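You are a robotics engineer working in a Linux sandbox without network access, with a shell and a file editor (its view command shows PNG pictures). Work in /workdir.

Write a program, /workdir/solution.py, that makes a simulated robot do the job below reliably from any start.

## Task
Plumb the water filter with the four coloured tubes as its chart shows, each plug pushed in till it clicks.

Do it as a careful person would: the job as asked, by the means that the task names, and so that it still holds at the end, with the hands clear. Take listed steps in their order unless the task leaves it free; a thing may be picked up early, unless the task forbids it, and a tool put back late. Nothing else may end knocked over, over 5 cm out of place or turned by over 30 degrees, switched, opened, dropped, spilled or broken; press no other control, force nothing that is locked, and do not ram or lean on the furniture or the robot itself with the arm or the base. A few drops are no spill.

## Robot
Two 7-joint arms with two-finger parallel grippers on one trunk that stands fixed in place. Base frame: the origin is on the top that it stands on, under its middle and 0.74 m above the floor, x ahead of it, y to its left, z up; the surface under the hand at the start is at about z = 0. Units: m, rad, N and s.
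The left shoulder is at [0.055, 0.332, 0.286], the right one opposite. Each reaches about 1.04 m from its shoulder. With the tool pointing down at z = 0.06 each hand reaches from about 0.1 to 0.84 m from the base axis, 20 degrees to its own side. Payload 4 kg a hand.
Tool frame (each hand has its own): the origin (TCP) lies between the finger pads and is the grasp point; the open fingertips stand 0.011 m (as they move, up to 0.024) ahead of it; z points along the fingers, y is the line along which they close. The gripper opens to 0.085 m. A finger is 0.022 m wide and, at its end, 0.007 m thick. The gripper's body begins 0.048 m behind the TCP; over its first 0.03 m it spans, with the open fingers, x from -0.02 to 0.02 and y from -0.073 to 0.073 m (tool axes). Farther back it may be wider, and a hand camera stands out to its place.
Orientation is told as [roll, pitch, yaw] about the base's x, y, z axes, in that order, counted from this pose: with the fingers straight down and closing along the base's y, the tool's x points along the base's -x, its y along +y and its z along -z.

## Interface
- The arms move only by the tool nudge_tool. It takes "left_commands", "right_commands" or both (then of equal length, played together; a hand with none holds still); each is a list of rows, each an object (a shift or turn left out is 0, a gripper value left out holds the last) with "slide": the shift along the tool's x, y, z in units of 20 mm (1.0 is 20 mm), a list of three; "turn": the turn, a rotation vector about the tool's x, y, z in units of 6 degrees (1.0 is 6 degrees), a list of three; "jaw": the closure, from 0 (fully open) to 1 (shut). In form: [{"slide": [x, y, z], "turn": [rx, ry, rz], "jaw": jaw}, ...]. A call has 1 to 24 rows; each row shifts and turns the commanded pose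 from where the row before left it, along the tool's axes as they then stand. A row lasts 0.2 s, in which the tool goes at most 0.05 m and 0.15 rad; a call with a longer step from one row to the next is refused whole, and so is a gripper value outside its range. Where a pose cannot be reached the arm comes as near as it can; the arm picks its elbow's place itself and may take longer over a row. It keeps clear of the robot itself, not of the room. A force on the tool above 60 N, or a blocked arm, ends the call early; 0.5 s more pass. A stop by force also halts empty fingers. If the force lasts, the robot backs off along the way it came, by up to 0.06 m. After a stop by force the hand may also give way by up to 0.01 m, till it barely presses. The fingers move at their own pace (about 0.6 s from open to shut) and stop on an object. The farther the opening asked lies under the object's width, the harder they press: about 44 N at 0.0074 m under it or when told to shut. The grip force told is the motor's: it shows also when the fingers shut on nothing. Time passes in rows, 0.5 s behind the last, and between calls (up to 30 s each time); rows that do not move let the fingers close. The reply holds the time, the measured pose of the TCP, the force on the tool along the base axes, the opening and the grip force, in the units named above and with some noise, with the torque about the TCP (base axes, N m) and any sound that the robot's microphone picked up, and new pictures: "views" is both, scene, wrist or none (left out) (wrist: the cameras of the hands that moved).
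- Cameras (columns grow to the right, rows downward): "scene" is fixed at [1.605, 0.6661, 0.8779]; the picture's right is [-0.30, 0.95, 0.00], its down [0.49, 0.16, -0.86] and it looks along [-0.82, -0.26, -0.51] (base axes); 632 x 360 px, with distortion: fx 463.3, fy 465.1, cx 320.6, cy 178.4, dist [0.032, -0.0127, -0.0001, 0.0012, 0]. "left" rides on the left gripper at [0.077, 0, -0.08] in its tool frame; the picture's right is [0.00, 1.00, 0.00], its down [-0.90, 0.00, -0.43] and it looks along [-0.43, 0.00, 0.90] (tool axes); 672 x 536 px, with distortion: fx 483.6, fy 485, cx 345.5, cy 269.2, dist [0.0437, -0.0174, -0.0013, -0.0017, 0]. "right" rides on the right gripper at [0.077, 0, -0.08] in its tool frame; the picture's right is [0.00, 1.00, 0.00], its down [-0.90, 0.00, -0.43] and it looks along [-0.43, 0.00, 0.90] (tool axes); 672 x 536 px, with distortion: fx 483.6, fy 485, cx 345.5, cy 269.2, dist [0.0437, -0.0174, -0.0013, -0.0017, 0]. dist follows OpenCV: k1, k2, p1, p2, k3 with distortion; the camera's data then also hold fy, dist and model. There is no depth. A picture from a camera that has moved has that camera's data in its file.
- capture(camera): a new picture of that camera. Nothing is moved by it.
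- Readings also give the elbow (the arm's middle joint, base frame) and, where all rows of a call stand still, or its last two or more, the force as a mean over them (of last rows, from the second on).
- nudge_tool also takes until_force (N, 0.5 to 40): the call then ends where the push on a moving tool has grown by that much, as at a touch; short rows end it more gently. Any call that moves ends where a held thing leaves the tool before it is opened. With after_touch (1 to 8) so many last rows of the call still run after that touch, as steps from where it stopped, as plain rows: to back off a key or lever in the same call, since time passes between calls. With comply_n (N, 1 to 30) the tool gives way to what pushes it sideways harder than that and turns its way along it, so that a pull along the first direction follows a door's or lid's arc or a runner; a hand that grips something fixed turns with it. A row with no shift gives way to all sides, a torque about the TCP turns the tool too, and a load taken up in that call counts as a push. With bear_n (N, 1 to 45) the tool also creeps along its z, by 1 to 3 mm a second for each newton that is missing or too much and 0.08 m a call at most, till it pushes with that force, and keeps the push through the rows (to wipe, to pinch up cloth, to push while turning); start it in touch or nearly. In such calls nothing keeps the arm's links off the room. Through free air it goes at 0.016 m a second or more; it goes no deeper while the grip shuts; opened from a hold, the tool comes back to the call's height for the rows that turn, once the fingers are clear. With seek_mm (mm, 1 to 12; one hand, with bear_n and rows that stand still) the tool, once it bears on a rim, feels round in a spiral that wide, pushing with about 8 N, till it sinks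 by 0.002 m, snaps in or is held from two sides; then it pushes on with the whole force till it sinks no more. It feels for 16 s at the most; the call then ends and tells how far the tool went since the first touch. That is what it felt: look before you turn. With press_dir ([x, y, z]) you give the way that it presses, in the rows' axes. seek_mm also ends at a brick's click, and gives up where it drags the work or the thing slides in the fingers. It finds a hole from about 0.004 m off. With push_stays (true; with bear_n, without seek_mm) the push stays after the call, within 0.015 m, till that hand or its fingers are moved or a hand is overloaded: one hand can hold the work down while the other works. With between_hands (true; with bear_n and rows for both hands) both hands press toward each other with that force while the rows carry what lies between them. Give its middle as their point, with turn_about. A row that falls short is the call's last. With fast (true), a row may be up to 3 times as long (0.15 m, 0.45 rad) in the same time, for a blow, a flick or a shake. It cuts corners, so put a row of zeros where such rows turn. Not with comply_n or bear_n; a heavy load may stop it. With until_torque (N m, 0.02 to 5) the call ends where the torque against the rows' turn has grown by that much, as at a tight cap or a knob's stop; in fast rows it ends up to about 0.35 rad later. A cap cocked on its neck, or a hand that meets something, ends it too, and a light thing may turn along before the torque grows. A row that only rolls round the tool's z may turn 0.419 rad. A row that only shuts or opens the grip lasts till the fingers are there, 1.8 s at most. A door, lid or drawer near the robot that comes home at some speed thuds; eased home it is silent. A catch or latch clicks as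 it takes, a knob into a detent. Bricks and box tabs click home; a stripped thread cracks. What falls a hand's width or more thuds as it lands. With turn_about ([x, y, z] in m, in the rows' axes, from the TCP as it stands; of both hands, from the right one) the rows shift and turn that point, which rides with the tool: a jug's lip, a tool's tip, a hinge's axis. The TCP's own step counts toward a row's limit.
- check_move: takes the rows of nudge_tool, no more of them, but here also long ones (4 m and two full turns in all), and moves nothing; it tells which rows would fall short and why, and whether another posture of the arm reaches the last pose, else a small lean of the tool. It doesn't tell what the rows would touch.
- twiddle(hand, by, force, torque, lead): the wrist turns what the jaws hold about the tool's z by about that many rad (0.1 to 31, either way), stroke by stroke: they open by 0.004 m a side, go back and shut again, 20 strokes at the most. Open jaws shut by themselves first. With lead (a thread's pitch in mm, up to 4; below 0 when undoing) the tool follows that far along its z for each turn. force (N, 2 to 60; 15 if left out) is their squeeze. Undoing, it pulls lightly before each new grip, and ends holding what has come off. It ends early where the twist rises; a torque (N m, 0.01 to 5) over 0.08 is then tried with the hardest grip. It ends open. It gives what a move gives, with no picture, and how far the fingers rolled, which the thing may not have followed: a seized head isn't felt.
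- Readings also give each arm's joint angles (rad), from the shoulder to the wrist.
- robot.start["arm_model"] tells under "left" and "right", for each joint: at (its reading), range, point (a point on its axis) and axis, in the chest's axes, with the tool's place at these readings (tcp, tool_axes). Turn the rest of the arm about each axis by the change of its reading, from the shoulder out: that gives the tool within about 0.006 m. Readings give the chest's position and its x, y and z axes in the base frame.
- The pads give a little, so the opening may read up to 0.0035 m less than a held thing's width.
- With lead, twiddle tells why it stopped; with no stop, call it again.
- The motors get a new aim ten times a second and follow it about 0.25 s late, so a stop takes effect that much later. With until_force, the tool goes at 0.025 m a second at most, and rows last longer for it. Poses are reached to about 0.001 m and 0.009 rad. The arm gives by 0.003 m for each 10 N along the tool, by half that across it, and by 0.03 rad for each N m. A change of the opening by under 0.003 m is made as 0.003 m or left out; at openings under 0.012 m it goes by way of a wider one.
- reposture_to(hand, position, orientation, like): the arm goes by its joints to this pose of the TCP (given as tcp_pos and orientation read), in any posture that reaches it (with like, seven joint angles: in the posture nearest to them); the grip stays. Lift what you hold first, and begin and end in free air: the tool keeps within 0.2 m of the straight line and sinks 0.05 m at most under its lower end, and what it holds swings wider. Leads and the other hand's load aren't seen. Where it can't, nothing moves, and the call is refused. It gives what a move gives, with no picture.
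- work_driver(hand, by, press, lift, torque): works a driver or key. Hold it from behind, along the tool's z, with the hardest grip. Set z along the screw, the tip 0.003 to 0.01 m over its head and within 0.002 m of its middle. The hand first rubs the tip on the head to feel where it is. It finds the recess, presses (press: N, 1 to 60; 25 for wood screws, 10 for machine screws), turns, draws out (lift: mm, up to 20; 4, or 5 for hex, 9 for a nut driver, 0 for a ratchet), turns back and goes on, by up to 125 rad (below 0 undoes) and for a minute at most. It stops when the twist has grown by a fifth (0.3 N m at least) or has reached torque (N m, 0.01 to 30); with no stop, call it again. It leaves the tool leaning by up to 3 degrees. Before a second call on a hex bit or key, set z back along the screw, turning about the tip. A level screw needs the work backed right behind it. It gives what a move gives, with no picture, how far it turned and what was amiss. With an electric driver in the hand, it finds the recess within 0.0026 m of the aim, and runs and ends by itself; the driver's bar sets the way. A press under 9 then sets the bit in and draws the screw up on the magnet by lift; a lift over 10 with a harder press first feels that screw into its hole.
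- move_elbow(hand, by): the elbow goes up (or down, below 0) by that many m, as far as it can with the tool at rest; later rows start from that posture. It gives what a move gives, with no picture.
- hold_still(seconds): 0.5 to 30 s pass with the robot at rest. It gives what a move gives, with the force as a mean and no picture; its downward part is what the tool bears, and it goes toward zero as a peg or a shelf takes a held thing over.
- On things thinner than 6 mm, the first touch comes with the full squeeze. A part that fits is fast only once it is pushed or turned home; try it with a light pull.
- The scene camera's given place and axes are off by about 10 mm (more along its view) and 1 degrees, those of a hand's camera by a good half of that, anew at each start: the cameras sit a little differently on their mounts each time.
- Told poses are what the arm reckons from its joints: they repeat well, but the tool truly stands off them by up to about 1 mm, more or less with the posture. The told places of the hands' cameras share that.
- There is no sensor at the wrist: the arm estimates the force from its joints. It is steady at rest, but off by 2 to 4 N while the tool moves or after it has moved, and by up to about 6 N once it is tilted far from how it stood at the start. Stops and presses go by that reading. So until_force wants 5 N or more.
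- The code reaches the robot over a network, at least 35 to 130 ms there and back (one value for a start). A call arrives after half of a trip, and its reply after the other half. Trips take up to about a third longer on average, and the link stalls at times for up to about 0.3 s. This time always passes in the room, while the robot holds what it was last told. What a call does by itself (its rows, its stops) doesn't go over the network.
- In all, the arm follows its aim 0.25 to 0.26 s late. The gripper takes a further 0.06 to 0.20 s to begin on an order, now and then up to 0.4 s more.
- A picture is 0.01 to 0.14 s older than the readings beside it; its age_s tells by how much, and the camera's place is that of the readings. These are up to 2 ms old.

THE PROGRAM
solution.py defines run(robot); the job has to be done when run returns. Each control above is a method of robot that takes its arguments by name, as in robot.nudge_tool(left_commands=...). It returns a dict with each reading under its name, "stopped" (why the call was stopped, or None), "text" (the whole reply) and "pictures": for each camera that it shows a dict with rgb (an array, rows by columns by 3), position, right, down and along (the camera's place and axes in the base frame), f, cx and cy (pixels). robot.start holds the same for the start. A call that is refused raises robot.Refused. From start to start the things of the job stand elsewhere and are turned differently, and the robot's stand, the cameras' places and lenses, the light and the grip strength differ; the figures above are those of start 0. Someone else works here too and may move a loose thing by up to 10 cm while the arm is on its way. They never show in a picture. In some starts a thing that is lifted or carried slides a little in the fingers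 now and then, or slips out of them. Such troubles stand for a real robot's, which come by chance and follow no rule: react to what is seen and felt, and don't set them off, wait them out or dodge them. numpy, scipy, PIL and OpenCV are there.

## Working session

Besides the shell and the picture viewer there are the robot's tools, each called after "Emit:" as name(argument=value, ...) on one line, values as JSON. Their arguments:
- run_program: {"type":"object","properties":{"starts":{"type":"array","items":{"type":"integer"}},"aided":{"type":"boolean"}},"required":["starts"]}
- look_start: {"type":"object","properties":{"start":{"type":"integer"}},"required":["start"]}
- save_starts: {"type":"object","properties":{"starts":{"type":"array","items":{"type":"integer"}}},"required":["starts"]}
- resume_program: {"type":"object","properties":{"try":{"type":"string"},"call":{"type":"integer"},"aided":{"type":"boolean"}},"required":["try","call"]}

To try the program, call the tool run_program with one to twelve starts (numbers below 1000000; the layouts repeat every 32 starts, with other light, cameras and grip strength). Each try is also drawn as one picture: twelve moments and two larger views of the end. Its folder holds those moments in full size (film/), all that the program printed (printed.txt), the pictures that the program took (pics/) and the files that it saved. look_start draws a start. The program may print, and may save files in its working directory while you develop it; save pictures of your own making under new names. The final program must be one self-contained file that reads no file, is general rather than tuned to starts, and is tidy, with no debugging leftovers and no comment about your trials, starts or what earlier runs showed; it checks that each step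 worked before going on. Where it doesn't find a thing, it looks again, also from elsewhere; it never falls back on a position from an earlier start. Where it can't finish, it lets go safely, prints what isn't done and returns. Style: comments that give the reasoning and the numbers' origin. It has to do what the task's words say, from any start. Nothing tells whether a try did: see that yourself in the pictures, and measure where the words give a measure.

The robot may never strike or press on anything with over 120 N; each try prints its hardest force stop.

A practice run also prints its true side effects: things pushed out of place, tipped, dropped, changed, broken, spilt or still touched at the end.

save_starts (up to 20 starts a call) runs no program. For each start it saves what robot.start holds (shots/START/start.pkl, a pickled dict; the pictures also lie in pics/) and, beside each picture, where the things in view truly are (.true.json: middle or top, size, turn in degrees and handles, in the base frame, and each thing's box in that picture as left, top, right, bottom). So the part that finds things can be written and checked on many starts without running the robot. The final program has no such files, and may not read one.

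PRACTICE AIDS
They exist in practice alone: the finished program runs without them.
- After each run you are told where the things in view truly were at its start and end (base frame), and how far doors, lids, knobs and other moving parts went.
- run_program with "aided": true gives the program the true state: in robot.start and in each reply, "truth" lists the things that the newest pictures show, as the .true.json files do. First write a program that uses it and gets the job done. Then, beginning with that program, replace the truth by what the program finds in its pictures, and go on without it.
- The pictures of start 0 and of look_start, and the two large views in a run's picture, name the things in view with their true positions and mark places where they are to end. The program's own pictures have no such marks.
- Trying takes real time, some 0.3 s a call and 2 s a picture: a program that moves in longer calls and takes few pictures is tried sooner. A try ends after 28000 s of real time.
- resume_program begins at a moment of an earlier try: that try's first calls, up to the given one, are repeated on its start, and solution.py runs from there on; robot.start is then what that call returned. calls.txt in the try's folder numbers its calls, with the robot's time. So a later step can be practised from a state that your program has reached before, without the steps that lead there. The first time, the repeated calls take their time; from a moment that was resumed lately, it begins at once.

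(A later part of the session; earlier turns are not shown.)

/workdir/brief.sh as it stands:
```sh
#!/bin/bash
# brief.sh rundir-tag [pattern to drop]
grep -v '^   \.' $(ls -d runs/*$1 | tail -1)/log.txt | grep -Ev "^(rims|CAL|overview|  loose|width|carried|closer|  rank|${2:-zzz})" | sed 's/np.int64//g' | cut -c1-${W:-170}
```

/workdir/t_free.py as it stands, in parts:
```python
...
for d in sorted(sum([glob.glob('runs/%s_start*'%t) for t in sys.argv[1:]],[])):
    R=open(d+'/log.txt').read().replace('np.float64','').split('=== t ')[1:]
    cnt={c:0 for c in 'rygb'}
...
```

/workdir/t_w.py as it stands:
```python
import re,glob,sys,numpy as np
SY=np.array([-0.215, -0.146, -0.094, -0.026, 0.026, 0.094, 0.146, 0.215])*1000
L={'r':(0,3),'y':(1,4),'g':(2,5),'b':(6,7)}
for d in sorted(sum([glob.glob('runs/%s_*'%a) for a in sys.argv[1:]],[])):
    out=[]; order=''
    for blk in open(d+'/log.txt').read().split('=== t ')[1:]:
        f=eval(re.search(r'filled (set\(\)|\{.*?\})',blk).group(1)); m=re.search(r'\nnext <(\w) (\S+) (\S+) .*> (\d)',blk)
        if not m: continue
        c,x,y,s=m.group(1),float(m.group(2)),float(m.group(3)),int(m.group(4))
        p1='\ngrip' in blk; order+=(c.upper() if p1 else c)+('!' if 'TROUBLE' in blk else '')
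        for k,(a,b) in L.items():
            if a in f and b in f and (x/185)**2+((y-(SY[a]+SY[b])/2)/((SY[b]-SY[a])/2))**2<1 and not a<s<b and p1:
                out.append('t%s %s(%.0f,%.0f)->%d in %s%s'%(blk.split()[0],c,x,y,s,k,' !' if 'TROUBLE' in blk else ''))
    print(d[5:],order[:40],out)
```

Emit:
run_program(starts=[110,115,116,117,118,120,123,125,126,127,139,153])

```text
start 110: the program ran to its end; ended at 748 s after 433 calls; force stops 0; side effects: none; picture: runs/028_start110/film.png
truly, at the start (base frame, m): red tube middle [0.495, -0.635, 0.004]; red tube plug middle [0.534, -0.522, 0.008], turned -39.0 degrees; red tube plug middle [0.597, -0.572, 0.008], turned -39.0 degrees; yellow tube middle [0.269, -0.578, 0.004]; yellow tube plug middle [0.317, -0.47, 0.008], turned -44.0 degrees; yellow tube plug middle [0.376, -0.524, 0.008], turned -44.0 degrees; green tube middle [0.543, -0.749, 0.004]; green tube plug middle [0.59, -0.639, 0.008], turned -43.0 degrees; green tube plug middle [0.649, -0.693, 0.008], turned -43.0 degrees; blue tube middle [0.336, -0.487, 0.004]; blue tube plug middle [0.393, -0.382, 0.008], turned -48.0 degrees; blue tube plug middle [0.446, -0.442, 0.008], turned -49.0 degrees
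truly, at the end (base frame, m): red tube middle [0.379, -0.444, 0.021]; red tube plug middle [0.385, -0.304, 0.04], turned -44.0 degrees; red tube plug middle [0.519, -0.437, 0.04], turned -45.0 degrees; yellow tube middle [0.43, -0.477, 0.035]; yellow tube plug middle [0.555, -0.474, 0.04], turned -46.0 degrees; yellow tube plug middle [0.434, -0.353, 0.04], turned -44.0 degrees; green tube middle [0.46, -0.527, 0.026]; green tube plug middle [0.471, -0.389, 0.04], turned -45.0 degrees; green tube plug middle [0.603, -0.522, 0.04], turned -45.0 degrees; blue tube middle [0.587, -0.662, 0.023]; blue tube plug middle [0.64, -0.559, 0.04], turned -45.0 degrees; blue tube plug middle [0.689, -0.608, 0.04], turned -45.0 degrees
All eight plugs are home.

start 115: the program ran to its end; ended at 905 s after 547 calls; force stops 0; side effects: none; picture: runs/028_start115/film.png
truly, at the start (base frame, m): red tube middle [0.716, 0.377, 0.004]; red tube plug middle [0.606, 0.423, 0.008], turned 47.0 degrees; red tube plug middle [0.66, 0.483, 0.008], turned 48.0 degrees; yellow tube middle [0.498, 0.183, 0.004]; yellow tube plug middle [0.387, 0.228, 0.008], turned 48.0 degrees; yellow tube plug middle [0.44, 0.288, 0.008], turned 48.0 degrees; green tube middle [0.732, 0.396, 0.006]; green tube plug middle [0.63, 0.464, 0.008], turned 37.0 degrees; green tube plug middle [0.698, 0.508, 0.008], turned 38.0 degrees; blue tube middle [0.628, 0.299, 0.004]; blue tube plug middle [0.515, 0.339, 0.008], turned 51.0 degrees; blue tube plug middle [0.566, 0.401, 0.008], turned 51.0 degrees
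truly, at the end (base frame, m): red tube middle [0.514, 0.307, 0.022]; red tube plug middle [0.508, 0.448, 0.04], turned 44.0 degrees; yellow tube middle [0.558, 0.348, 0.025]; yellow tube plug middle [0.545, 0.484, 0.04], turned 44.0 degrees; green tube middle [0.549, 0.399, 0.032]; green tube plug middle [0.592, 0.532, 0.04], turned 43.0 degrees; blue tube middle [0.733, 0.516, 0.023]; blue tube plug middle [0.63, 0.569, 0.04], turned 44.0 degrees; blue tube plug middle [0.678, 0.618, 0.04], turned 45.0 degrees; chrome dome cover middle [0.86, 0.705, 0.016], turned 45.0 degrees; new cartridge middle [0.939, 0.655, 0.039], turned 45.0 degrees; worn cartridge middle [0.826, 0.782, 0.039], turned 45.0 degrees; brass ring nut middle [1.037, 0.663, 0.008], turned 45.0 degrees
All eight plugs are home.

start 116: the program ran to its end; ended at 561 s after 320 calls; force stops 0; side effects: none; picture: runs/028_start116/film.png
truly, at the start (base frame, m): red tube middle [0.648, 0.388, 0.004]; red tube plug middle [0.572, 0.48, 0.008], turned 20.0 degrees; red tube plug middle [0.647, 0.508, 0.008], turned 20.0 degrees; yellow tube middle [0.482, 0.206, 0.004]; yellow tube plug middle [0.39, 0.283, 0.008], turned 30.0 degrees; yellow tube plug middle [0.459, 0.323, 0.008], turned 30.0 degrees; green tube middle [0.827, 0.505, 0.004]; green tube plug middle [0.711, 0.535, 0.008], turned 56.0 degrees; green tube plug middle [0.755, 0.602, 0.008], turned 56.0 degrees; blue tube middle [0.574, 0.286, 0.004]; blue tube plug middle [0.495, 0.376, 0.008], turned 22.0 degrees; blue tube plug middle [0.57, 0.406, 0.008], turned 22.0 degrees
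truly, at the end (base frame, m): red tube middle [0.515, 0.308, 0.022]; red tube plug middle [0.375, 0.314, 0.04], turned 45.0 degrees; red tube plug middle [0.508, 0.448, 0.04], turned 45.0 degrees; yellow tube middle [0.559, 0.349, 0.024]; yellow tube plug middle [0.423, 0.363, 0.04], turned 46.0 degrees; yellow tube plug middle [0.545, 0.485, 0.04], turned 44.0 degrees; green tube middle [0.6, 0.392, 0.026]; green tube plug middle [0.46, 0.4, 0.04], turned 45.0 degrees; green tube plug middle [0.593, 0.533, 0.04], turned 45.0 degrees; blue tube middle [0.727, 0.512, 0.023]; blue tube plug middle [0.63, 0.57, 0.04], turned 45.0 degrees; blue tube plug middle [0.678, 0.618, 0.04], turned 45.0 degrees
All eight plugs are home.

start 117: the program ran to its end; ended at 803 s after 452 calls; force stops 0; side effects: none; picture: runs/028_start117/film.png
truly, at the start (base frame, m): red tube middle [0.418, -0.683, 0.004]; red tube plug middle [0.456, -0.57, 0.008], turned -38.0 degrees; red tube plug middle [0.519, -0.62, 0.008], turned -38.0 degrees; yellow tube middle [0.24, -0.578, 0.006]; yellow tube plug middle [0.3, -0.477, 0.008], turned -50.0 degrees; yellow tube plug middle [0.345, -0.526, 0.008], turned -43.0 degrees; green tube middle [0.524, -0.813, 0.004]; green tube plug middle [0.517, -0.693, 0.008], turned -16.0 degrees; green tube plug middle [0.594, -0.716, 0.008], turned -16.0 degrees; blue tube middle [0.322, -0.56, 0.006]; blue tube plug middle [0.361, -0.438, 0.008], turned -50.0 degrees; blue tube plug middle [0.41, -0.501, 0.008], turned -51.0 degrees
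truly, at the end (base frame, m): red tube middle [0.344, -0.479, 0.022]; red tube plug middle [0.35, -0.339, 0.04], turned -45.0 degrees; red tube plug middle [0.483, -0.473, 0.04], turned -45.0 degrees; yellow tube middle [0.384, -0.524, 0.024]; yellow tube plug middle [0.399, -0.388, 0.04], turned -45.0 degrees; yellow tube plug middle [0.52, -0.509, 0.04], turned -45.0 degrees; green tube middle [0.427, -0.565, 0.026]; green tube plug middle [0.435, -0.425, 0.04], turned -45.0 degrees; green tube plug middle [0.568, -0.558, 0.04], turned -45.0 degrees; blue tube middle [0.576, -0.715, 0.029]; blue tube plug middle [0.605, -0.594, 0.04], turned -45.0 degrees; blue tube plug middle [0.654, -0.643, 0.04], turned -45.0 degrees
All eight plugs are home.

start 118: the program ran to its end; ended at 605 s after 347 calls; force stops 0; side effects: none; picture: runs/028_start118/film.png
truly, at the start (base frame, m): red tube middle [0.44, -0.665, 0.006]; red tube plug middle [0.473, -0.547, 0.008], turned -35.0 degrees; red tube plug middle [0.551, -0.61, 0.008], turned -45.0 degrees; yellow tube middle [0.275, -0.418, 0.004]; yellow tube plug middle [0.331, -0.312, 0.008], turned -47.0 degrees; yellow tube plug middle [0.385, -0.371, 0.008], turned -47.0 degrees; green tube middle [0.504, -0.641, 0.004]; green tube plug middle [0.608, -0.581, 0.008], turned -80.0 degrees; green tube plug middle [0.623, -0.659, 0.008], turned -79.0 degrees; blue tube middle [0.342, -0.563, 0.004]; blue tube plug middle [0.397, -0.457, 0.008], turned -47.0 degrees; blue tube plug middle [0.452, -0.515, 0.008], turned -47.0 degrees
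truly, at the end (base frame, m): red tube middle [0.378, -0.445, 0.025]; red tube plug middle [0.385, -0.304, 0.04], turned -44.0 degrees; red tube plug middle [0.519, -0.437, 0.04], turned -45.0 degrees; yellow tube middle [0.42, -0.488, 0.022]; yellow tube plug middle [0.434, -0.353, 0.04], turned -45.0 degrees; yellow tube plug middle [0.555, -0.474, 0.04], turned -45.0 degrees; green tube middle [0.462, -0.53, 0.027]; green tube plug middle [0.471, -0.389, 0.04], turned -45.0 degrees; green tube plug middle [0.603, -0.522, 0.04], turned -45.0 degrees; blue tube middle [0.587, -0.663, 0.023]; blue tube plug middle [0.64, -0.559, 0.04], turned -45.0 degrees; blue tube plug middle [0.689, -0.608, 0.04], turned -45.0 degrees
All eight plugs are home.

start 120: the program ran to its end; ended at 712 s after 399 calls; force stops 0; side effects: none; picture: runs/028_start120/film.png
truly, at the start (base frame, m): red tube middle [0.669, 0.272, 0.006]; red tube plug middle [0.581, 0.347, 0.008], turned 30.0 degrees; red tube plug middle [0.631, 0.384, 0.008], turned 37.0 degrees; yellow tube middle [0.461, 0.154, 0.004]; yellow tube plug middle [0.384, 0.246, 0.008], turned 20.0 degrees; yellow tube plug middle [0.459, 0.274, 0.008], turned 20.0 degrees; green tube middle [0.829, 0.543, 0.004]; green tube plug middle [0.709, 0.548, 0.008], turned 68.0 degrees; green tube plug middle [0.739, 0.622, 0.008], turned 68.0 degrees; blue tube middle [0.601, 0.323, 0.004]; blue tube plug middle [0.484, 0.335, 0.008], turned 62.0 degrees; blue tube plug middle [0.517, 0.409, 0.008], turned 64.0 degrees
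truly, at the end (base frame, m): red tube middle [0.515, 0.308, 0.025]; red tube plug middle [0.508, 0.448, 0.04], turned -136.0 degrees; red tube plug middle [0.375, 0.314, 0.04], turned -134.0 degrees; yellow tube middle [0.56, 0.349, 0.028]; yellow tube plug middle [0.424, 0.363, 0.04], turned 46.0 degrees; yellow tube plug middle [0.545, 0.485, 0.04], turned 45.0 degrees; green tube middle [0.601, 0.392, 0.026]; green tube plug middle [0.46, 0.4, 0.04], turned 45.0 degrees; green tube plug middle [0.593, 0.533, 0.04], turned 45.0 degrees; blue tube middle [0.733, 0.516, 0.023]; blue tube plug middle [0.63, 0.569, 0.04], turned 44.0 degrees; blue tube plug middle [0.678, 0.618, 0.04], turned 45.0 degrees
All eight plugs are home.

start 123: the program ran to its end; ended at 611 s after 351 calls; force stops 0; side effects: none; picture: runs/028_start123/film.png
truly, at the start (base frame, m): red tube middle [0.721, 0.398, 0.004]; red tube plug middle [0.61, 0.442, 0.008], turned 49.0 degrees; red tube plug middle [0.663, 0.502, 0.008], turned 49.0 degrees; yellow tube middle [0.65, 0.219, 0.005]; yellow tube plug middle [0.528, 0.245, 0.008], turned 57.0 degrees; yellow tube plug middle [0.594, 0.331, 0.008], turned 46.0 degrees; green tube middle [0.775, 0.49, 0.004]; green tube plug middle [0.669, 0.545, 0.008], turned 43.0 degrees; green tube plug middle [0.727, 0.6, 0.008], turned 43.0 degrees; blue tube middle [0.603, 0.329, 0.004]; blue tube plug middle [0.486, 0.353, 0.008], turned 58.0 degrees; blue tube plug middle [0.527, 0.422, 0.008], turned 59.0 degrees
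truly, at the end (base frame, m): red tube middle [0.513, 0.305, 0.025]; red tube plug middle [0.375, 0.314, 0.04], turned 46.0 degrees; red tube plug middle [0.508, 0.448, 0.04], turned 44.0 degrees; yellow tube middle [0.558, 0.348, 0.022]; yellow tube plug middle [0.423, 0.363, 0.04], turned 45.0 degrees; yellow tube plug middle [0.545, 0.485, 0.04], turned 44.0 degrees; green tube middle [0.6, 0.391, 0.029]; green tube plug middle [0.46, 0.4, 0.04], turned 45.0 degrees; green tube plug middle [0.593, 0.533, 0.04], turned 45.0 degrees; blue tube middle [0.733, 0.516, 0.023]; blue tube plug middle [0.63, 0.569, 0.04], turned 44.0 degrees; blue tube plug middle [0.678, 0.618, 0.04], turned 44.0 degrees
All eight plugs are home.

start 125: the program ran to its end; ended at 806 s after 458 calls; force stops 0; side effects: none; picture: runs/028_start125/film.png
truly, at the start (base frame, m): red tube middle [0.401, -0.67, 0.004]; red tube plug middle [0.461, -0.567, 0.008], turned -50.0 degrees; red tube plug middle [0.513, -0.628, 0.008], turned -49.0 degrees; yellow tube middle [0.256, -0.463, 0.004]; yellow tube plug middle [0.299, -0.352, 0.008], turned -41.0 degrees; yellow tube plug middle [0.36, -0.404, 0.008], turned -40.0 degrees; green tube middle [0.519, -0.785, 0.004]; green tube plug middle [0.555, -0.67, 0.008], turned -37.0 degrees; green tube plug middle [0.619, -0.718, 0.008], turned -37.0 degrees; blue tube middle [0.306, -0.563, 0.004]; blue tube plug middle [0.375, -0.465, 0.008], turned -55.0 degrees; blue tube plug middle [0.421, -0.53, 0.008], turned -55.0 degrees
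truly, at the end (base frame, m): red tube middle [0.342, -0.48, 0.025]; red tube plug middle [0.35, -0.339, 0.04], turned -45.0 degrees; red tube plug middle [0.483, -0.473, 0.04], turned -45.0 degrees; yellow tube middle [0.384, -0.523, 0.022]; yellow tube plug middle [0.398, -0.388, 0.04], turned -45.0 degrees; yellow tube plug middle [0.52, -0.509, 0.04], turned -45.0 degrees; green tube middle [0.426, -0.565, 0.028]; green tube plug middle [0.435, -0.425, 0.04], turned -45.0 degrees; green tube plug middle [0.568, -0.558, 0.04], turned -45.0 degrees; blue tube middle [0.552, -0.698, 0.023]; blue tube plug middle [0.605, -0.594, 0.04], turned -45.0 degrees; blue tube plug middle [0.654, -0.643, 0.04], turned -45.0 degrees
All eight plugs are home.

start 126: the program ran to its end; ended at 1055 s after 616 calls; force stops 0; side effects: none; picture: runs/028_start126/film.png
truly, at the start (base frame, m): red tube middle [0.724, 0.439, 0.004]; red tube plug middle [0.606, 0.423, 0.008], turned 78.0 degrees; red tube plug middle [0.623, 0.502, 0.008], turned 78.0 degrees; yellow tube middle [0.505, 0.133, 0.004]; yellow tube plug middle [0.428, 0.225, 0.008], turned 20.0 degrees; yellow tube plug middle [0.503, 0.252, 0.008], turned 20.0 degrees; green tube middle [0.825, 0.572, 0.004]; green tube plug middle [0.707, 0.554, 0.008], turned 80.0 degrees; green tube plug middle [0.721, 0.632, 0.008], turned 80.0 degrees; blue tube middle [0.588, 0.331, 0.004]; blue tube plug middle [0.469, 0.346, 0.008], turned 63.0 degrees; blue tube plug middle [0.505, 0.417, 0.008], turned 63.0 degrees
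truly, at the end (base frame, m): red tube middle [0.514, 0.308, 0.022]; red tube plug middle [0.374, 0.314, 0.04], turned 45.0 degrees; red tube plug middle [0.508, 0.448, 0.04], turned 45.0 degrees; yellow tube middle [0.559, 0.349, 0.024]; yellow tube plug middle [0.423, 0.363, 0.04], turned 45.0 degrees; yellow tube plug middle [0.545, 0.485, 0.04], turned 45.0 degrees; green tube middle [0.6, 0.392, 0.027]; green tube plug middle [0.46, 0.4, 0.04], turned 45.0 degrees; green tube plug middle [0.593, 0.533, 0.04], turned 45.0 degrees; blue tube middle [0.73, 0.513, 0.022]; blue tube plug middle [0.63, 0.569, 0.04], turned 44.0 degrees; blue tube plug middle [0.678, 0.618, 0.04], turned 44.0 degrees
All eight plugs are home.

start 127: the program ran to its end; ended at 641 s after 373 calls; force stops 0; side effects: none; picture: runs/028_start127/film.png
truly, at the start (base frame, m): red tube middle [0.701, 0.425, 0.004]; red tube plug middle [0.582, 0.438, 0.008], turned 65.0 degrees; red tube plug middle [0.617, 0.51, 0.008], turned 65.0 degrees; yellow tube middle [0.557, 0.194, 0.005]; yellow tube plug middle [0.484, 0.29, 0.008], turned 17.0 degrees; yellow tube plug middle [0.574, 0.316, 0.008], turned 11.0 degrees; green tube middle [0.871, 0.492, 0.004]; green tube plug middle [0.754, 0.466, 0.008], turned 83.0 degrees; green tube plug middle [0.764, 0.545, 0.008], turned 83.0 degrees; blue tube middle [0.587, 0.303, 0.004]; blue tube plug middle [0.483, 0.362, 0.008], turned 41.0 degrees; blue tube plug middle [0.543, 0.415, 0.008], turned 41.0 degrees
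truly, at the end (base frame, m): red tube middle [0.515, 0.307, 0.025]; red tube plug middle [0.375, 0.314, 0.04], turned 46.0 degrees; red tube plug middle [0.508, 0.448, 0.04], turned 44.0 degrees; yellow tube middle [0.558, 0.349, 0.022]; yellow tube plug middle [0.423, 0.363, 0.04], turned 45.0 degrees; yellow tube plug middle [0.545, 0.485, 0.04], turned 45.0 degrees; green tube middle [0.6, 0.391, 0.028]; green tube plug middle [0.46, 0.4, 0.04], turned 45.0 degrees; green tube plug middle [0.593, 0.533, 0.04], turned 45.0 degrees; blue tube middle [0.728, 0.511, 0.03]; blue tube plug middle [0.63, 0.57, 0.04], turned 45.0 degrees; blue tube plug middle [0.678, 0.618, 0.04], turned 44.0 degrees
All eight plugs are home.

start 139: the program ran to its end; ended at 1095 s after 697 calls; force stops 0; side effects: none; picture: runs/028_start139/film.png
truly, at the start (base frame, m): red tube middle [0.672, 0.386, 0.006]; red tube plug middle [0.579, 0.461, 0.008], turned 32.0 degrees; red tube plug middle [0.647, 0.503, 0.008], turned 32.0 degrees; yellow tube middle [0.508, 0.208, 0.004]; yellow tube plug middle [0.404, 0.266, 0.008], turned 41.0 degrees; yellow tube plug middle [0.464, 0.319, 0.008], turned 41.0 degrees; green tube middle [0.762, 0.473, 0.004]; green tube plug middle [0.666, 0.546, 0.008], turned 33.0 degrees; green tube plug middle [0.733, 0.59, 0.008], turned 33.0 degrees; blue tube middle [0.694, 0.313, 0.004]; blue tube plug middle [0.586, 0.366, 0.008], turned 44.0 degrees; blue tube plug middle [0.644, 0.422, 0.008], turned 44.0 degrees
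truly, at the end (base frame, m): red tube middle [0.526, 0.36, 0.041]; red tube plug middle [0.509, 0.449, 0.04], turned -132.0 degrees; red tube plug middle [0.375, 0.315, 0.04], turned -133.0 degrees; yellow tube middle [0.507, 0.376, 0.039]; yellow tube plug middle [0.423, 0.363, 0.04], turned 45.0 degrees; yellow tube plug middle [0.545, 0.484, 0.039], turned 43.0 degrees; green tube middle [0.6, 0.39, 0.041]; green tube plug middle [0.46, 0.4, 0.04], turned 45.0 degrees; green tube plug middle [0.593, 0.533, 0.04], turned 45.0 degrees; blue tube middle [0.651, 0.499, 0.037]; blue tube plug middle [0.629, 0.569, 0.04], turned 42.0 degrees; blue tube plug middle [0.679, 0.617, 0.04], turned 43.0 degrees
All eight plugs are home.

start 153: the program ran to its end; ended at 813 s after 466 calls; force stops 0; side effects: none; picture: runs/028_start153/film.png
truly, at the start (base frame, m): red tube middle [0.436, -0.609, 0.006]; red tube plug middle [0.503, -0.529, 0.01], turned 153.0 degrees; red tube plug middle [0.535, -0.561, 0.008], turned 104.0 degrees; yellow tube middle [0.272, -0.442, 0.004]; yellow tube plug middle [0.318, -0.333, 0.008], turned -42.0 degrees; yellow tube plug middle [0.377, -0.385, 0.008], turned -43.0 degrees; green tube middle [0.544, -0.689, 0.004]; green tube plug middle [0.641, -0.618, 0.008], turned -73.0 degrees; green tube plug middle [0.664, -0.695, 0.008], turned -73.0 degrees; blue tube middle [0.366, -0.497, 0.004]; blue tube plug middle [0.446, -0.404, 0.008], turned -58.0 degrees; blue tube plug middle [0.48, -0.476, 0.008], turned -59.0 degrees
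truly, at the end (base frame, m): red tube middle [0.378, -0.445, 0.029]; red tube plug middle [0.519, -0.437, 0.04], turned 135.0 degrees; red tube plug middle [0.385, -0.304, 0.04], turned 135.0 degrees; yellow tube middle [0.42, -0.488, 0.022]; yellow tube plug middle [0.434, -0.353, 0.04], turned -45.0 degrees; yellow tube plug middle [0.555, -0.474, 0.04], turned -46.0 degrees; green tube middle [0.462, -0.53, 0.03]; green tube plug middle [0.471, -0.389, 0.04], turned -45.0 degrees; green tube plug middle [0.603, -0.522, 0.04], turned -46.0 degrees; blue tube middle [0.587, -0.663, 0.023]; blue tube plug middle [0.64, -0.559, 0.04], turned -45.0 degrees; blue tube plug middle [0.689, -0.608, 0.04], turned -45.0 degrees
All eight plugs are home.
```

```bash
cd /workdir; python t_w.py 027; python t_w.py 028; grep -h TROUBLE runs/02[78]*/log.txt | cut -c1-90 | sort | uniq -c; grep -l -E "thud|blocked" runs/02[78]*/log.txt; grep -c seated runs/02[78]*/log.txt | tr '\n' ' ' | sed 's/runs.//g; s/.log.txt//g'
```

```text
027_start100 BbBYYRRggGG []
027_start101 BbBYYrRRGG []
027_start102 BBYYrRRGG []
027_start103 BBYYRrRgGG []
027_start104 BBYYRRgGG []
027_start105 BBYYrRRgGG []
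027_start106 BBRRgGGyYyY []
027_start108 BBYYRRgGG []
027_start183 BBYYrRrrRGggG []
027_start96 BBYYRRggGG []
027_start98 BbBYYrRRgGG []
027_start99 BBRRyYYgGgG []
028_start110 BBrRRYYgGG ['t448.6 y(37,-89)->4 in r']
028_start115 BBYYrRrrRGggggggG ['t348.6 r(79,-42)->0 in y']
028_start116 BBYYRRgGG []
028_start117 BBYyYrRRgGG []
028_start118 BBYYRRGG []
028_start120 BBYYrRRg!g!gGG []
028_start123 BBRRyYYgGG []
028_start125 BbBYYrRRgGG []
028_start126 Bb!bbBYYR!RRg!g!g!g!g!g!gg!gggGgG ['t904.4 g(33,185)->2 in b']
028_start127 BBRRyYYgGgG []
028_start139 BBYYrrrrRRgGG ['t479.0 r(78,-28)->0 in y']
028_start153 BbBYYgrGGrRrR []
      7 TROUBLE no clear way for the arm
      2 TROUBLE the fingers landed on something
      2 TROUBLE the fingers missed
runs/028_start115/log.txt
027_start100:8 027_start101:8 027_start102:8 027_start103:8 027_start104:8 027_start105:8 027_start106:8 027_start108:8 027_start183:8 027_start96:8 027_start98:8 027_start99:8 028_start110:9 028_start115:9 028_start116:8 028_start117:8 028_start118:8 028_start120:8 028_start123:8 028_start125:8 028_start126:8 028_start127:8 028_start139:19 028_start153:8 
```

```bash
cd /workdir && for s in 139 ; do echo "--- $s"; ./brief.sh 028_start$s 'before|down short|touch|push|$' | sed 's/np.float64//g; s/filled {.*} home/home/' | cut -c1-130; done; python rounds.py 028_start139 170 300 480 1095
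```

```text
--- 139
=== t 46.6 filled set() home 
next <b 126.7 51.5 9.7 yaw -1.0 pitch -2.4 m0.98> 7
grip (20, 0, False) sink 3.4 gap 3.8 
SEEK depth 13.7 [-13.65, 0.17, -1.27] stopped in row 2 (left hand): it sank and bears again, or is held from two sides; the comman
seated <b 12.7 214.7 39.9 yaw 0.2 pitch 0.4 m0.92> [0.05, -0.13, -0.1]
=== t 124.7 home 
next <b 112.6 2.9 8.9 yaw 53.8 pitch -1.6 m0.99> 6
grip (20, 0, False) sink 3.4 gap 3.4 
=== t 187.2 home 
next <y 72.1 -148.3 8.4 yaw -3.5 pitch 1.0 m1.00> 4
grip (20, 0, False) sink 3.5 gap 3.8 
=== t 242.1 home 
next <y 94.0 -148.0 9.1 yaw 44.8 pitch -5.3 m0.99> 1
grip (20, 7, False) sink 4.1 gap 4.1 
=== t 295.3 home 
next <r 85.7 92.7 7.5 yaw 67.7 pitch -3.9 m0.99> 0
FREE gap -1000.0
handle <r 123.8 168.8 16.4 yaw 55.0 pitch -13.7 m0.00> 0.006 (0, 12, False) sink 6.3 gap 3.1
free place [-41.44, 10.01, 0.0] [0.0, -0.0, -15.0] cost 0.418 False to [49.03, 106.71, 7.5]
=== t 334.1 home 
next <r 59.7 100.4 9.2 yaw 78.4 pitch -3.5 m0.81> 0
FREE gap -1000.0
handle <r 96.3 186.1 28.4 yaw 47.4 pitch -11.5 m0.00> 0.006 (0, 12, False) sink 6.3 gap 2.7
free place [23.45, -18.26, 0.0] [-0.0, 0.0, 45.0] cost 0.370 False to [125.15, 85.35, 9.21]
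=== t 374.6 home 
next <r 133.3 82.6 8.2 yaw 116.2 pitch -0.3 m0.93> 0
FREE gap -1000.0
handle <r 133.3 82.6 8.2 yaw 116.2 pitch -0.3 m0.93> 0.016 (18, 0, True) sink 3.9 gap 3.5
free place [-34.82, -150.31, 0.0] [-0.0, 0.0, -45.0] cost 0.292 False to [106.2, -52.73, 8.19]
=== t 426.0 home 
next <r 164.6 -53.4 7.6 yaw 74.4 pitch 1.7 m0.84> 0
FREE gap -7.6
handle <r 179.2 0.9 5.4 yaw 76.3 pitch -3.0 m0.00> 0.006 (0, 0, False) sink 3.8 gap 3.8
free place [-80.48, -9.74, 0.0] [0.0, 0.0, -30.0] cost 0.142 False to [77.13, -50.05, 8.01]
=== t 479.0 home 
next <r 77.5 -28.3 18.9 yaw 45.3 pitch -3.7 m0.93> 0
grip (20, 14, False) sink 6.4 gap 0.1 woven
=== t 537.1 home 
next <r 53.3 -18.6 10.1 yaw 63.4 pitch -8.1 m1.00> 3
grip (20, 14, False) sink 4.2 gap 3.9 
=== t 588.1 home 
next <g 54.1 155.1 8.0 yaw -13.0 pitch -2.0 m0.99> 2
TRAP blue [0]
handle <g 114.5 141.1 4.6 yaw -13.5 pitch 4.6 m0.00> 0.006 (0, 0, False) sink 2.7 gap 3.7
free place [110.0, -130.0, 0.0] [0.0, 0.0, 0.0] cost 0.210 False to [154.91, 39.54, 8.0]
=== t 640.9 home 
next <g 165.8 31.6 8.7 yaw -20.6 pitch -4.7 m1.00> 2
grip (20, 0, False) sink 4.8 gap 4.1 
seated <g 15.1 -94.5 39.9 yaw -0.2 pitch 0.4 m0.99> [-0.41, -0.15, -0.17]
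=== t 718.0 home {0, 1, 3, 4, 6, 7}
seated <g 14.8 -94.9 40.2 yaw -0.2 pitch 0.4 m0.99> [-0.79, -0.56, 0.11]
=== t 755.3 home {0, 1, 3, 4, 6, 7}
seated <g 15.2 -94.5 39.9 yaw -0.2 pitch 0.4 m0.99> [-0.37, -0.15, -0.19]
=== t 792.3 home {0, 1, 3, 4, 6, 7}
seated <g 14.8 -94.5 39.8 yaw -0.1 pitch 0.3 m0.99> [-0.8, -0.17, -0.27]
=== t 829.0 home {0, 1, 3, 4, 6, 7}
seated <g 15.1 -94.4 39.8 yaw -0.1 pitch 0.4 m0.99> [-0.49, -0.17, -0.28]
=== t 865.4 home {0, 1, 3, 4, 6, 7}
seated <g 15.2 -94.3 40.0 yaw -0.1 pitch 0.4 m0.99> [-0.37, 0.05, -0.0]
=== t 901.0 home {0, 1, 3, 4, 6, 7}
seated <g 15.2 -94.5 40.0 yaw -0.2 pitch 0.4 m0.99> [-0.35, -0.12, -0.09]
=== t 938.9 home {0, 1, 3, 4, 6, 7}
seated <g 15.3 -94.4 39.9 yaw -0.2 pitch 0.4 m0.99> [-0.26, 0.0, -0.19]
=== t 974.7 home {0, 1, 3, 4, 6, 7}
seated <g 15.2 -94.1 40.0 yaw 0.0 pitch 0.3 m0.98> [-0.53, 0.03, 0.0]
=== t 1010.8 home {0, 1, 3, 4, 6, 7}
seated <g 15.2 -94.7 39.6 yaw -0.2 pitch 0.3 m0.99> [-0.44, -0.44, -0.39]
=== t 1044.6 home 
next <g 155.0 102.6 7.0 yaw -71.3 pitch -2.1 m1.00> 5
grip (20, 0, False) sink 3.5 gap 3.9 
seated <r 10.9 -213.7 40.3 yaw 1.6 pitch 0.0 m0.99> [-0.8, 0.28, 0.26]
seated <y 11.2 -145.5 40.3 yaw 0.2 pitch -0.0 m1.00> [-0.8, 0.28, 0.26]
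seated <g 10.3 -93.6 40.2 yaw 0.2 pitch -0.0 m0.99> [-0.83, 0.5, 0.12]
seated <r 11.1 -24.5 40.1 yaw 1.9 pitch 0.1 m0.97> [-0.36, -0.0, 0.15]
seated <y 11.8 25.3 40.1 yaw -0.6 pitch 0.1 m0.99> [-0.36, -0.0, 0.15]
seated <g 10.6 94.2 39.9 yaw -0.2 pitch 0.0 m1.00> [0.02, 0.22, -0.11]
seated <b 11.0 145.2 39.9 yaw -1.5 pitch 0.3 m0.98> [0.02, 0.22, -0.11]
seated <b 11.5 214.4 39.8 yaw -0.8 pitch 0.4 m0.99> [0.02, 0.22, -0.11]
=== t 1094.4 home 
170 [114, 116, 118, 120, 122] [125, 132] 34407
300 [177, 179, 181, 183, 185] [188] 34691
480 [273, 275, 277, 279, 281] [284, 292] 32949
1095 [688, 690, 692, 694, 696] [] 38214
```

View /workdir/v/a.png

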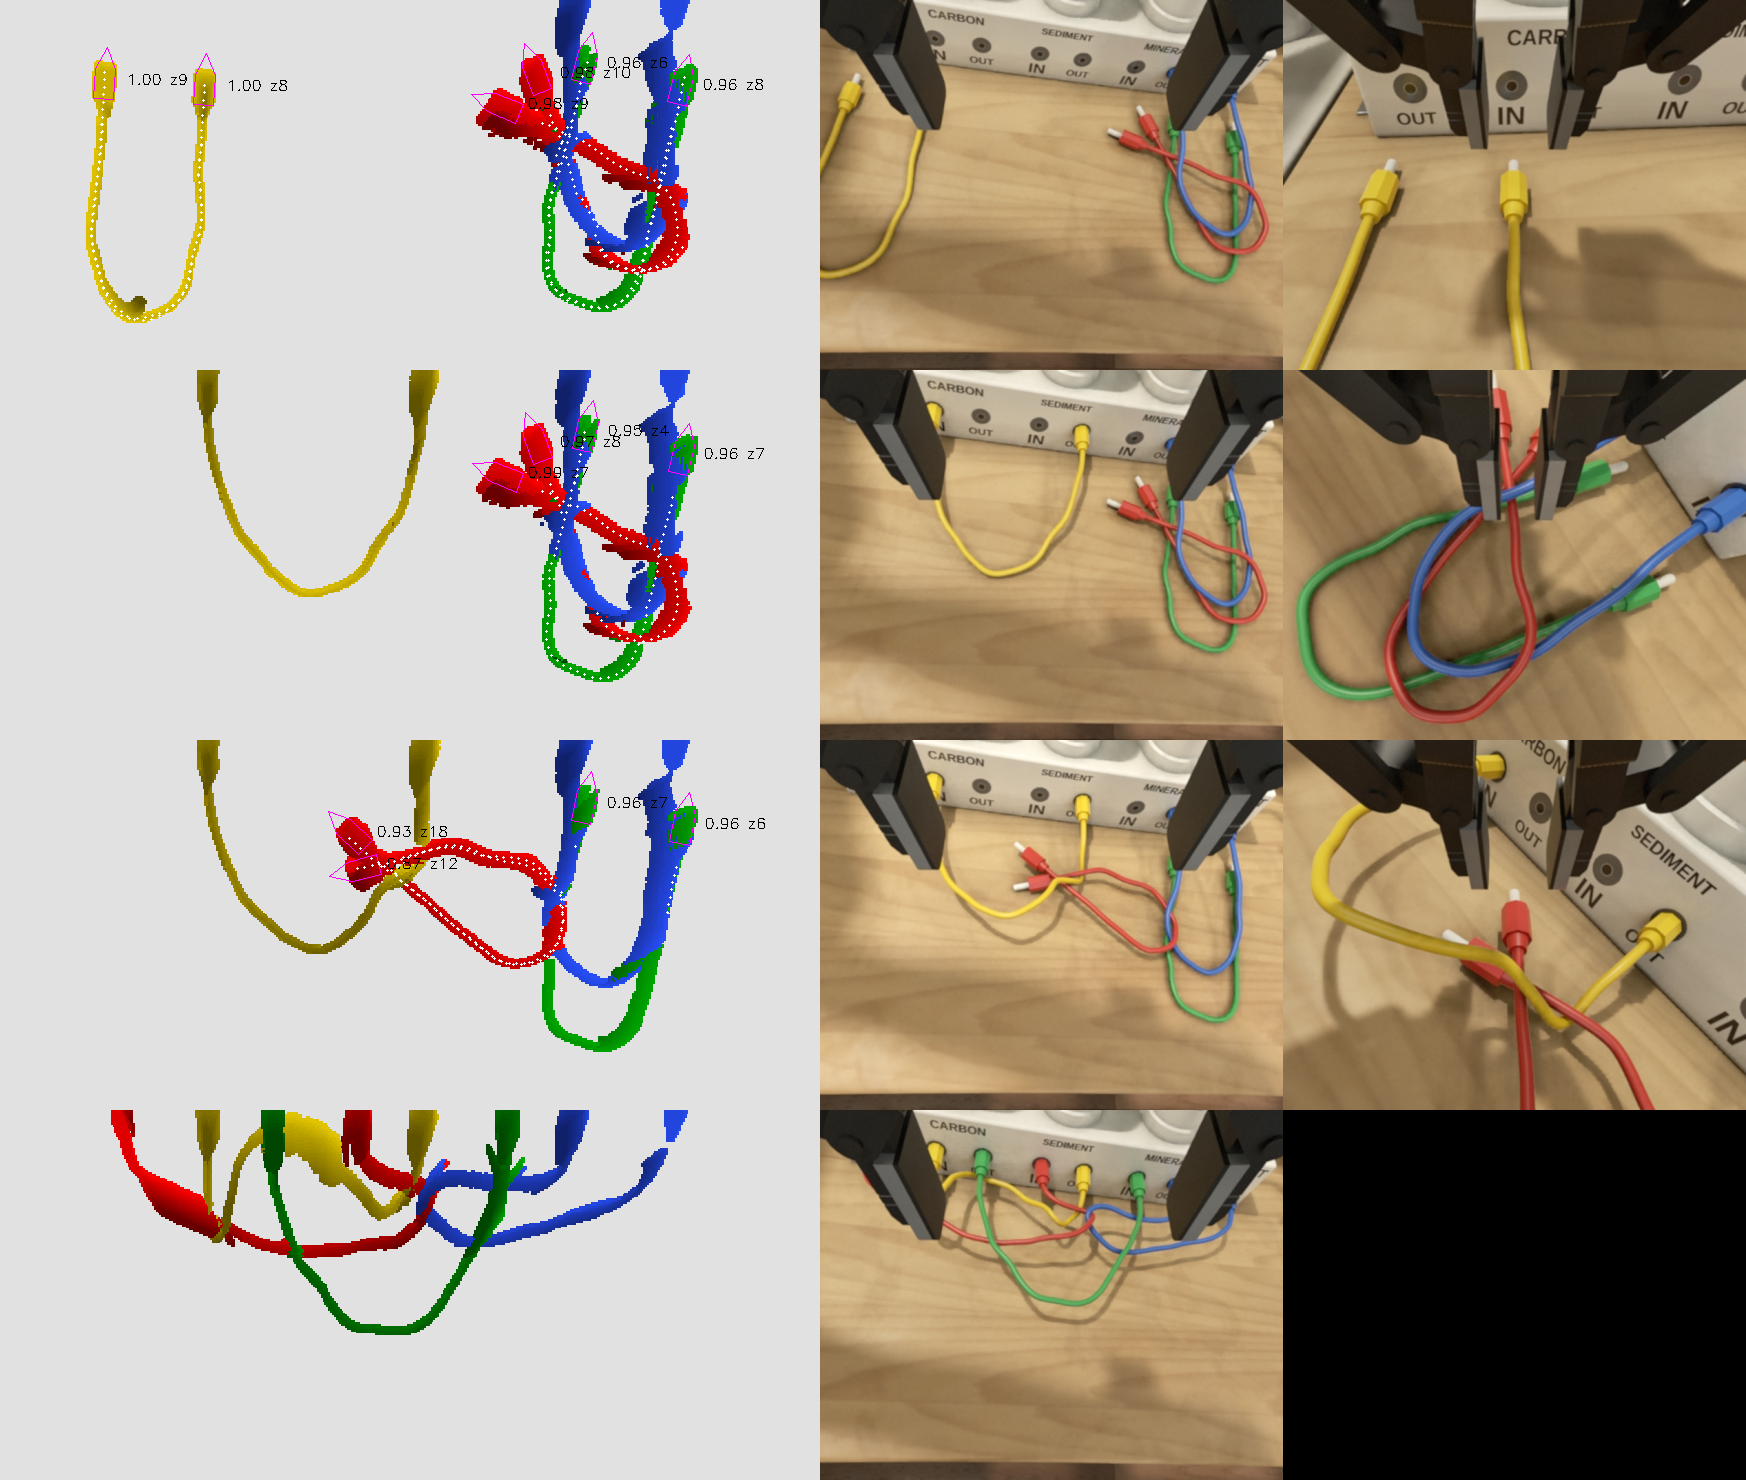

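```bash
cd /workdir && L=runs/028_start139/log.txt; a=$(grep -n '=== t 640.9' $L | cut -d: -f1); sed -n "$((a+18)),$((a+75))p" $L | sed 's/ q \[.*\] room [-0-9.]*//' | cut -c1-150; grep -h '^push' $L | cut -c1-90
```

```text
   . 381 t667 rows4until_force p [52.7, -93.5, 56.7] off [0.1, 0.5, -0.4] [-0.2, 0.1, 0.1] F [-0.6, 3.3, 0.7] w 0.0155 
carried roll 0 [-0.56, 3.25, 0.7] 0.0155
   . 382 LOOK
before <g 44.0 -93.6 39.6 yaw 0.1 pitch 0.1 m0.00> seen <g 44.2 -94.2 39.0 yaw 0.5 pitch 3.8 m0.86> shift [-0.0, -0.77, -0.09]
   . 383 t669 rows3until_force p [41.9, -94.5, 57.1] off [0.6, -0.3, -1.0] [-0.0, -0.3, -0.2] F [1.1, 1.8, 0.6] w 0.0155 
   . 384 t671 rows6until_force p [28.2, -94.3, 57.9] off [4.8, -0.1, -0.2] [-0.1, -0.5, -0.2] F [-1.8, 0.4, -0.1] w 0.0155 STOP stopped in row 6 (left
touch depth 8.0 [-8.04, 0.01, -0.55] [-1.84, 0.43, -0.1]
   . 385 t672 rows2 p [28.4, -94.5, 57.7] off [4.2, -0.2, 0.8] [0.2, 0.3, -0.1] F [4.4, 1.1, 1.2] w 0.0155 
   . 386 t673 rows2 p [25.3, -94.5, 57.8] off [5.2, -0.3, 0.9] [0.2, 0.1, -0.2] F [7.0, 1.8, 1.4] w 0.0155 
   . 387 t674 rows2 p [24.3, -94.8, 58.1] off [8.1, -0.5, 1.2] [0.2, -0.2, -0.3] F [10.8, 1.9, 1.0] w 0.0155 
   . 388 t675 rows2 p [23.6, -94.8, 58.2] off [11.5, -0.6, 1.3] [0.1, -0.6, -0.5] F [16.8, 0.2, 2.6] w 0.0155 
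   . 389 t676 rows2 p [23.1, -94.9, 58.5] off [15.0, -0.6, 1.6] [0.2, -1.1, -0.7] F [23.7, 1.9, 1.5] w 0.0155 
   . 390 t676 rows1 p [23.1, -94.9, 58.0] off [14.9, -0.6, 4.6] [0.3, -1.2, -0.7] F [23.3, 0.0, 7.5] w 0.0155 
   . 391 t677 rows2 p [23.5, -94.7, 56.8] off [15.1, -0.4, 6.4] [0.1, -1.0, -0.6] F [22.1, -1.2, 10.9] w 0.0155 
   . 392 t678 rows2 p [22.2, -94.7, 58.6] off [16.1, -0.4, 0.7] [0.5, -1.3, -0.6] F [25.7, 3.3, -2.5] w 0.0155 
   . 393 t679 rows2 p [21.4, -94.7, 59.3] off [15.1, -0.4, -3.0] [0.2, -1.0, -0.5] F [24.5, 3.0, -9.5] w 0.0155 
push [] ahead 20.9 [24.54, 3.02, -9.5]
   . 394 t681 rows4 p [22.0, -94.6, 59.1] off [0.6, 0.1, -0.2] [0.1, 0.6, 0.4] F [-1.8, 2.5, -0.6] w 0.0155 
   . 395 t682 rows1 p [22.8, -94.1, 58.8] off [1.5, 0.6, -0.5] [0.2, 0.5, -0.2] F [0.3, 3.1, -0.6] w 0.0337 
   . 396 t683 rows3 p [30.3, -95.2, 98.3] off [0.6, -0.2, -0.1] [0.2, 0.5, -0.3] F [0.1, 1.4, -0.6] w 0.0337 
   . 397 t684 rows1 p [30.3, -95.0, 98.1] off [0.5, -0.0, -0.3] [0.2, 0.6, -0.2] F [0.1, 1.3, -0.6] w 0.0238 
   . 398 t685 rows2 p [35.9, -94.3, 93.3] off [0.7, -0.3, -0.8] [0.5, 0.2, -0.1] F [-0.3, 0.6, 0.1] w 0.0238 
   . 399 LOOK
seated <g 15.1 -94.5 39.9 yaw -0.2 pitch 0.4 m0.99> [-0.41, -0.15, -0.17]
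   . 400 t686 rows1 p [37.9, -94.7, 93.6] off [0.7, -0.2, -0.3] [0.2, 0.4, 0.0] F [-0.1, 0.5, 0.1] w 0.0238 
   . 401 t688 rows9until_force p [24.1, -94.5, 57.2] off [0.9, 0.0, 0.8] [-0.1, -0.1, 0.2] F [0.8, 0.6, -0.4] w 0.0238 
down short 1.1 [0.85, 0.56, -0.4]
   . 402 t690 rows1 p [24.4, -94.6, 56.7] off [1.2, -0.1, 0.3] [-0.2, -0.2, 0.1] F [2.3, 1.1, -0.9] w 0.0158 
width 0.0158
   . 403 t691 rows1 p [24.3, -94.7, 56.7] off [3.9, -0.1, 1.0] [-0.1, -0.3, -0.0] F [7.1, 1.9, 0.4] w 0.0158 
   . 404 t692 rows2 p [24.2, -94.8, 56.9] off [7.8, -0.2, 1.2] [-0.1, -0.8, -0.3] F [14.2, 2.6, -0.4] w 0.0158 
   . 405 t693 rows2 p [24.0, -94.9, 57.1] off [11.6, -0.3, 1.4] [-0.1, -1.2, -0.6] F [21.3, 3.0, -0.6] w 0.0155 
   . 406 t694 rows1 p [23.5, -94.7, 56.9] off [12.6, -0.1, 4.6] [0.1, -1.3, -0.7] F [22.1, 0.5, 6.2] w 0.0155 
   . 407 t694 rows2 p [23.9, -94.7, 55.3] off [13.8, -0.1, 5.9] [-0.3, -1.1, -0.7] F [22.3, -2.1, 9.9] w 0.0155 
   . 408 t695 rows2 p [22.8, -95.0, 56.9] off [14.6, -0.4, 0.2] [0.1, -1.3, -0.8] F [25.4, 3.9, -1.5] w 0.0155 
   . 409 t696 rows2 p [21.5, -94.5, 57.7] off [13.3, 0.1, -3.3] [-0.0, -1.4, -0.6] F [23.8, 3.1, -7.9] w 0.0155 
push [] ahead 15.3 [23.76, 3.09, -7.9]
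   . 410 t698 rows3 p [21.6, -94.4, 57.6] off [0.1, 0.1, -0.1] [-0.1, 0.3, 0.3] F [-0.4, 2.3, -0.4] w 0.0155 
   . 411 t699 rows1 p [22.7, -94.3, 58.4] off [1.2, 0.2, 0.7] [-0.1, -0.1, 0.1] F [-0.2, 2.8, 0.2] w 0.0337 
   . 412 t700 rows3 p [33.5, -94.6, 96.5] off [1.0, 0.1, 0.3] [-0.1, -0.1, 0.1] F [-0.1, 2.0, -0.2] w 0.0337 
   . 413 t709 rows8until_force p [121.5, -210.1, 249.7] off [1.5, -0.1, -0.3] [0.2, 0.1, -0.1] F [0.7, 0.3, -0.6] w 0.0337 
   . 414 t710 rows1 p [120.9, -210.1, 249.5] off [0.2, -0.1, -0.4] [0.1, 0.2, 0.0] F [0.8, 0.1, -0.6] w 0.0848 
   . 415 LOOK
   . 416 t712 rows5 p [169.9, -89.5, 249.6] off [-0.1, 0.5, -0.4] [-0.2, -0.1, -0.1] F [2.1, 0.4, 0.2] w 0.0848 
   . 417 LOOK
   . 418 t713 rows3 p [229.8, -49.8, 239.8] off [-0.2, 0.2, -0.2] [-0.0, 0.2, 0.0] F [0.1, -0.0, 0.7] w 0.0848 
   . 419 LOOK
   . 420 t716 rows5 p [110.9, 19.9, 250.2] off [0.9, -0.1, 0.2] [-0.1, 0.0, 0.0] F [0.1, 0.6, 0.9] w 0.0848 
   . 421 LOOK
   . 422 t718 rows4 p [149.9, 130.1, 229.9] off [-0.1, 0.1, -0.1] [-0.0, 0.1, 0.1] F [0.3, 0.4, -1.2] w 0.0848 
   . 423 LOOK
=== t 718.0 filled {0, 1, 2, 3, 4, 6, 7} home {0, 1, 3, 4, 6, 7}
   . 424 t720 rows1 p [149.6, 130.3, 230.6] off [-0.4, 0.3, 0.7] [-0.0, 0.0, 0.1] F [0.9, 0.8, -0.4] w 0.0244 
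   . 425 t724 rows10 p [35.0, -93.2, 93.5] off [-0.2, 0.8, -0.6] [-0.1, -0.2, 0.0] F [0.2, 1.5, 0.5] w 0.0244 
   . 426 LOOK
seated <g 14.8 -94.9 40.2 yaw -0.2 pitch 0.4 m0.99> [-0.79, -0.56, 0.11]
   . 427 t725 rows1 p [37.0, -95.2, 94.1] off [0.1, -0.2, -0.0] [0.1, -0.1, 0.2] F [0.0, 1.4, -1.0] w 0.0244 
   . 428 t727 rows8until_force p [23.1, -95.2, 57.1] off [0.2, -0.3, 0.5] [-0.0, -0.2, 0.2] F [1.4, -0.1, 1.9] w 0.0244 
push [] ahead 25.5 [24.62, 9.31, -8.8]
push ['heard: snap'] ahead 21.9 [18.53, 0.97, 3.0]
push ['heard: snap'] ahead 26.5 [16.34, 2.74, 1.9]
push ['heard: snap'] ahead 16.0 [11.95, 1.47, 0.8]
push ['heard: snap'] ahead 22.3 [16.76, -1.64, 7.4]
push ['heard: snap'] ahead 20.0 [16.55, 1.96, 2.3]
push ['heard: snap'] ahead 20.0 [13.86, 3.52, 0.4]
push [] ahead 20.9 [24.54, 3.02, -9.5]
push [] ahead 15.3 [23.76, 3.09, -7.9]
push [] ahead 14.5 [24.75, 3.23, -7.1]
push [] ahead 15.0 [23.69, 3.02, -7.0]
push [] ahead 13.3 [24.4, 3.58, -8.7]
push [] ahead 13.6 [23.34, 2.38, -7.6]
push [] ahead 14.9 [24.75, 1.96, -6.8]
push [] ahead 13.6 [23.97, 2.88, -9.0]
push [] ahead 13.9 [25.04, 3.65, -8.4]
push [] ahead 14.2 [24.11, 1.75, -8.9]
push ['heard: snap'] ahead 17.8 [20.72, 0.19, 10.0]
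push ['heard: snap'] ahead 24.0 [16.69, 3.24, 1.5]
```

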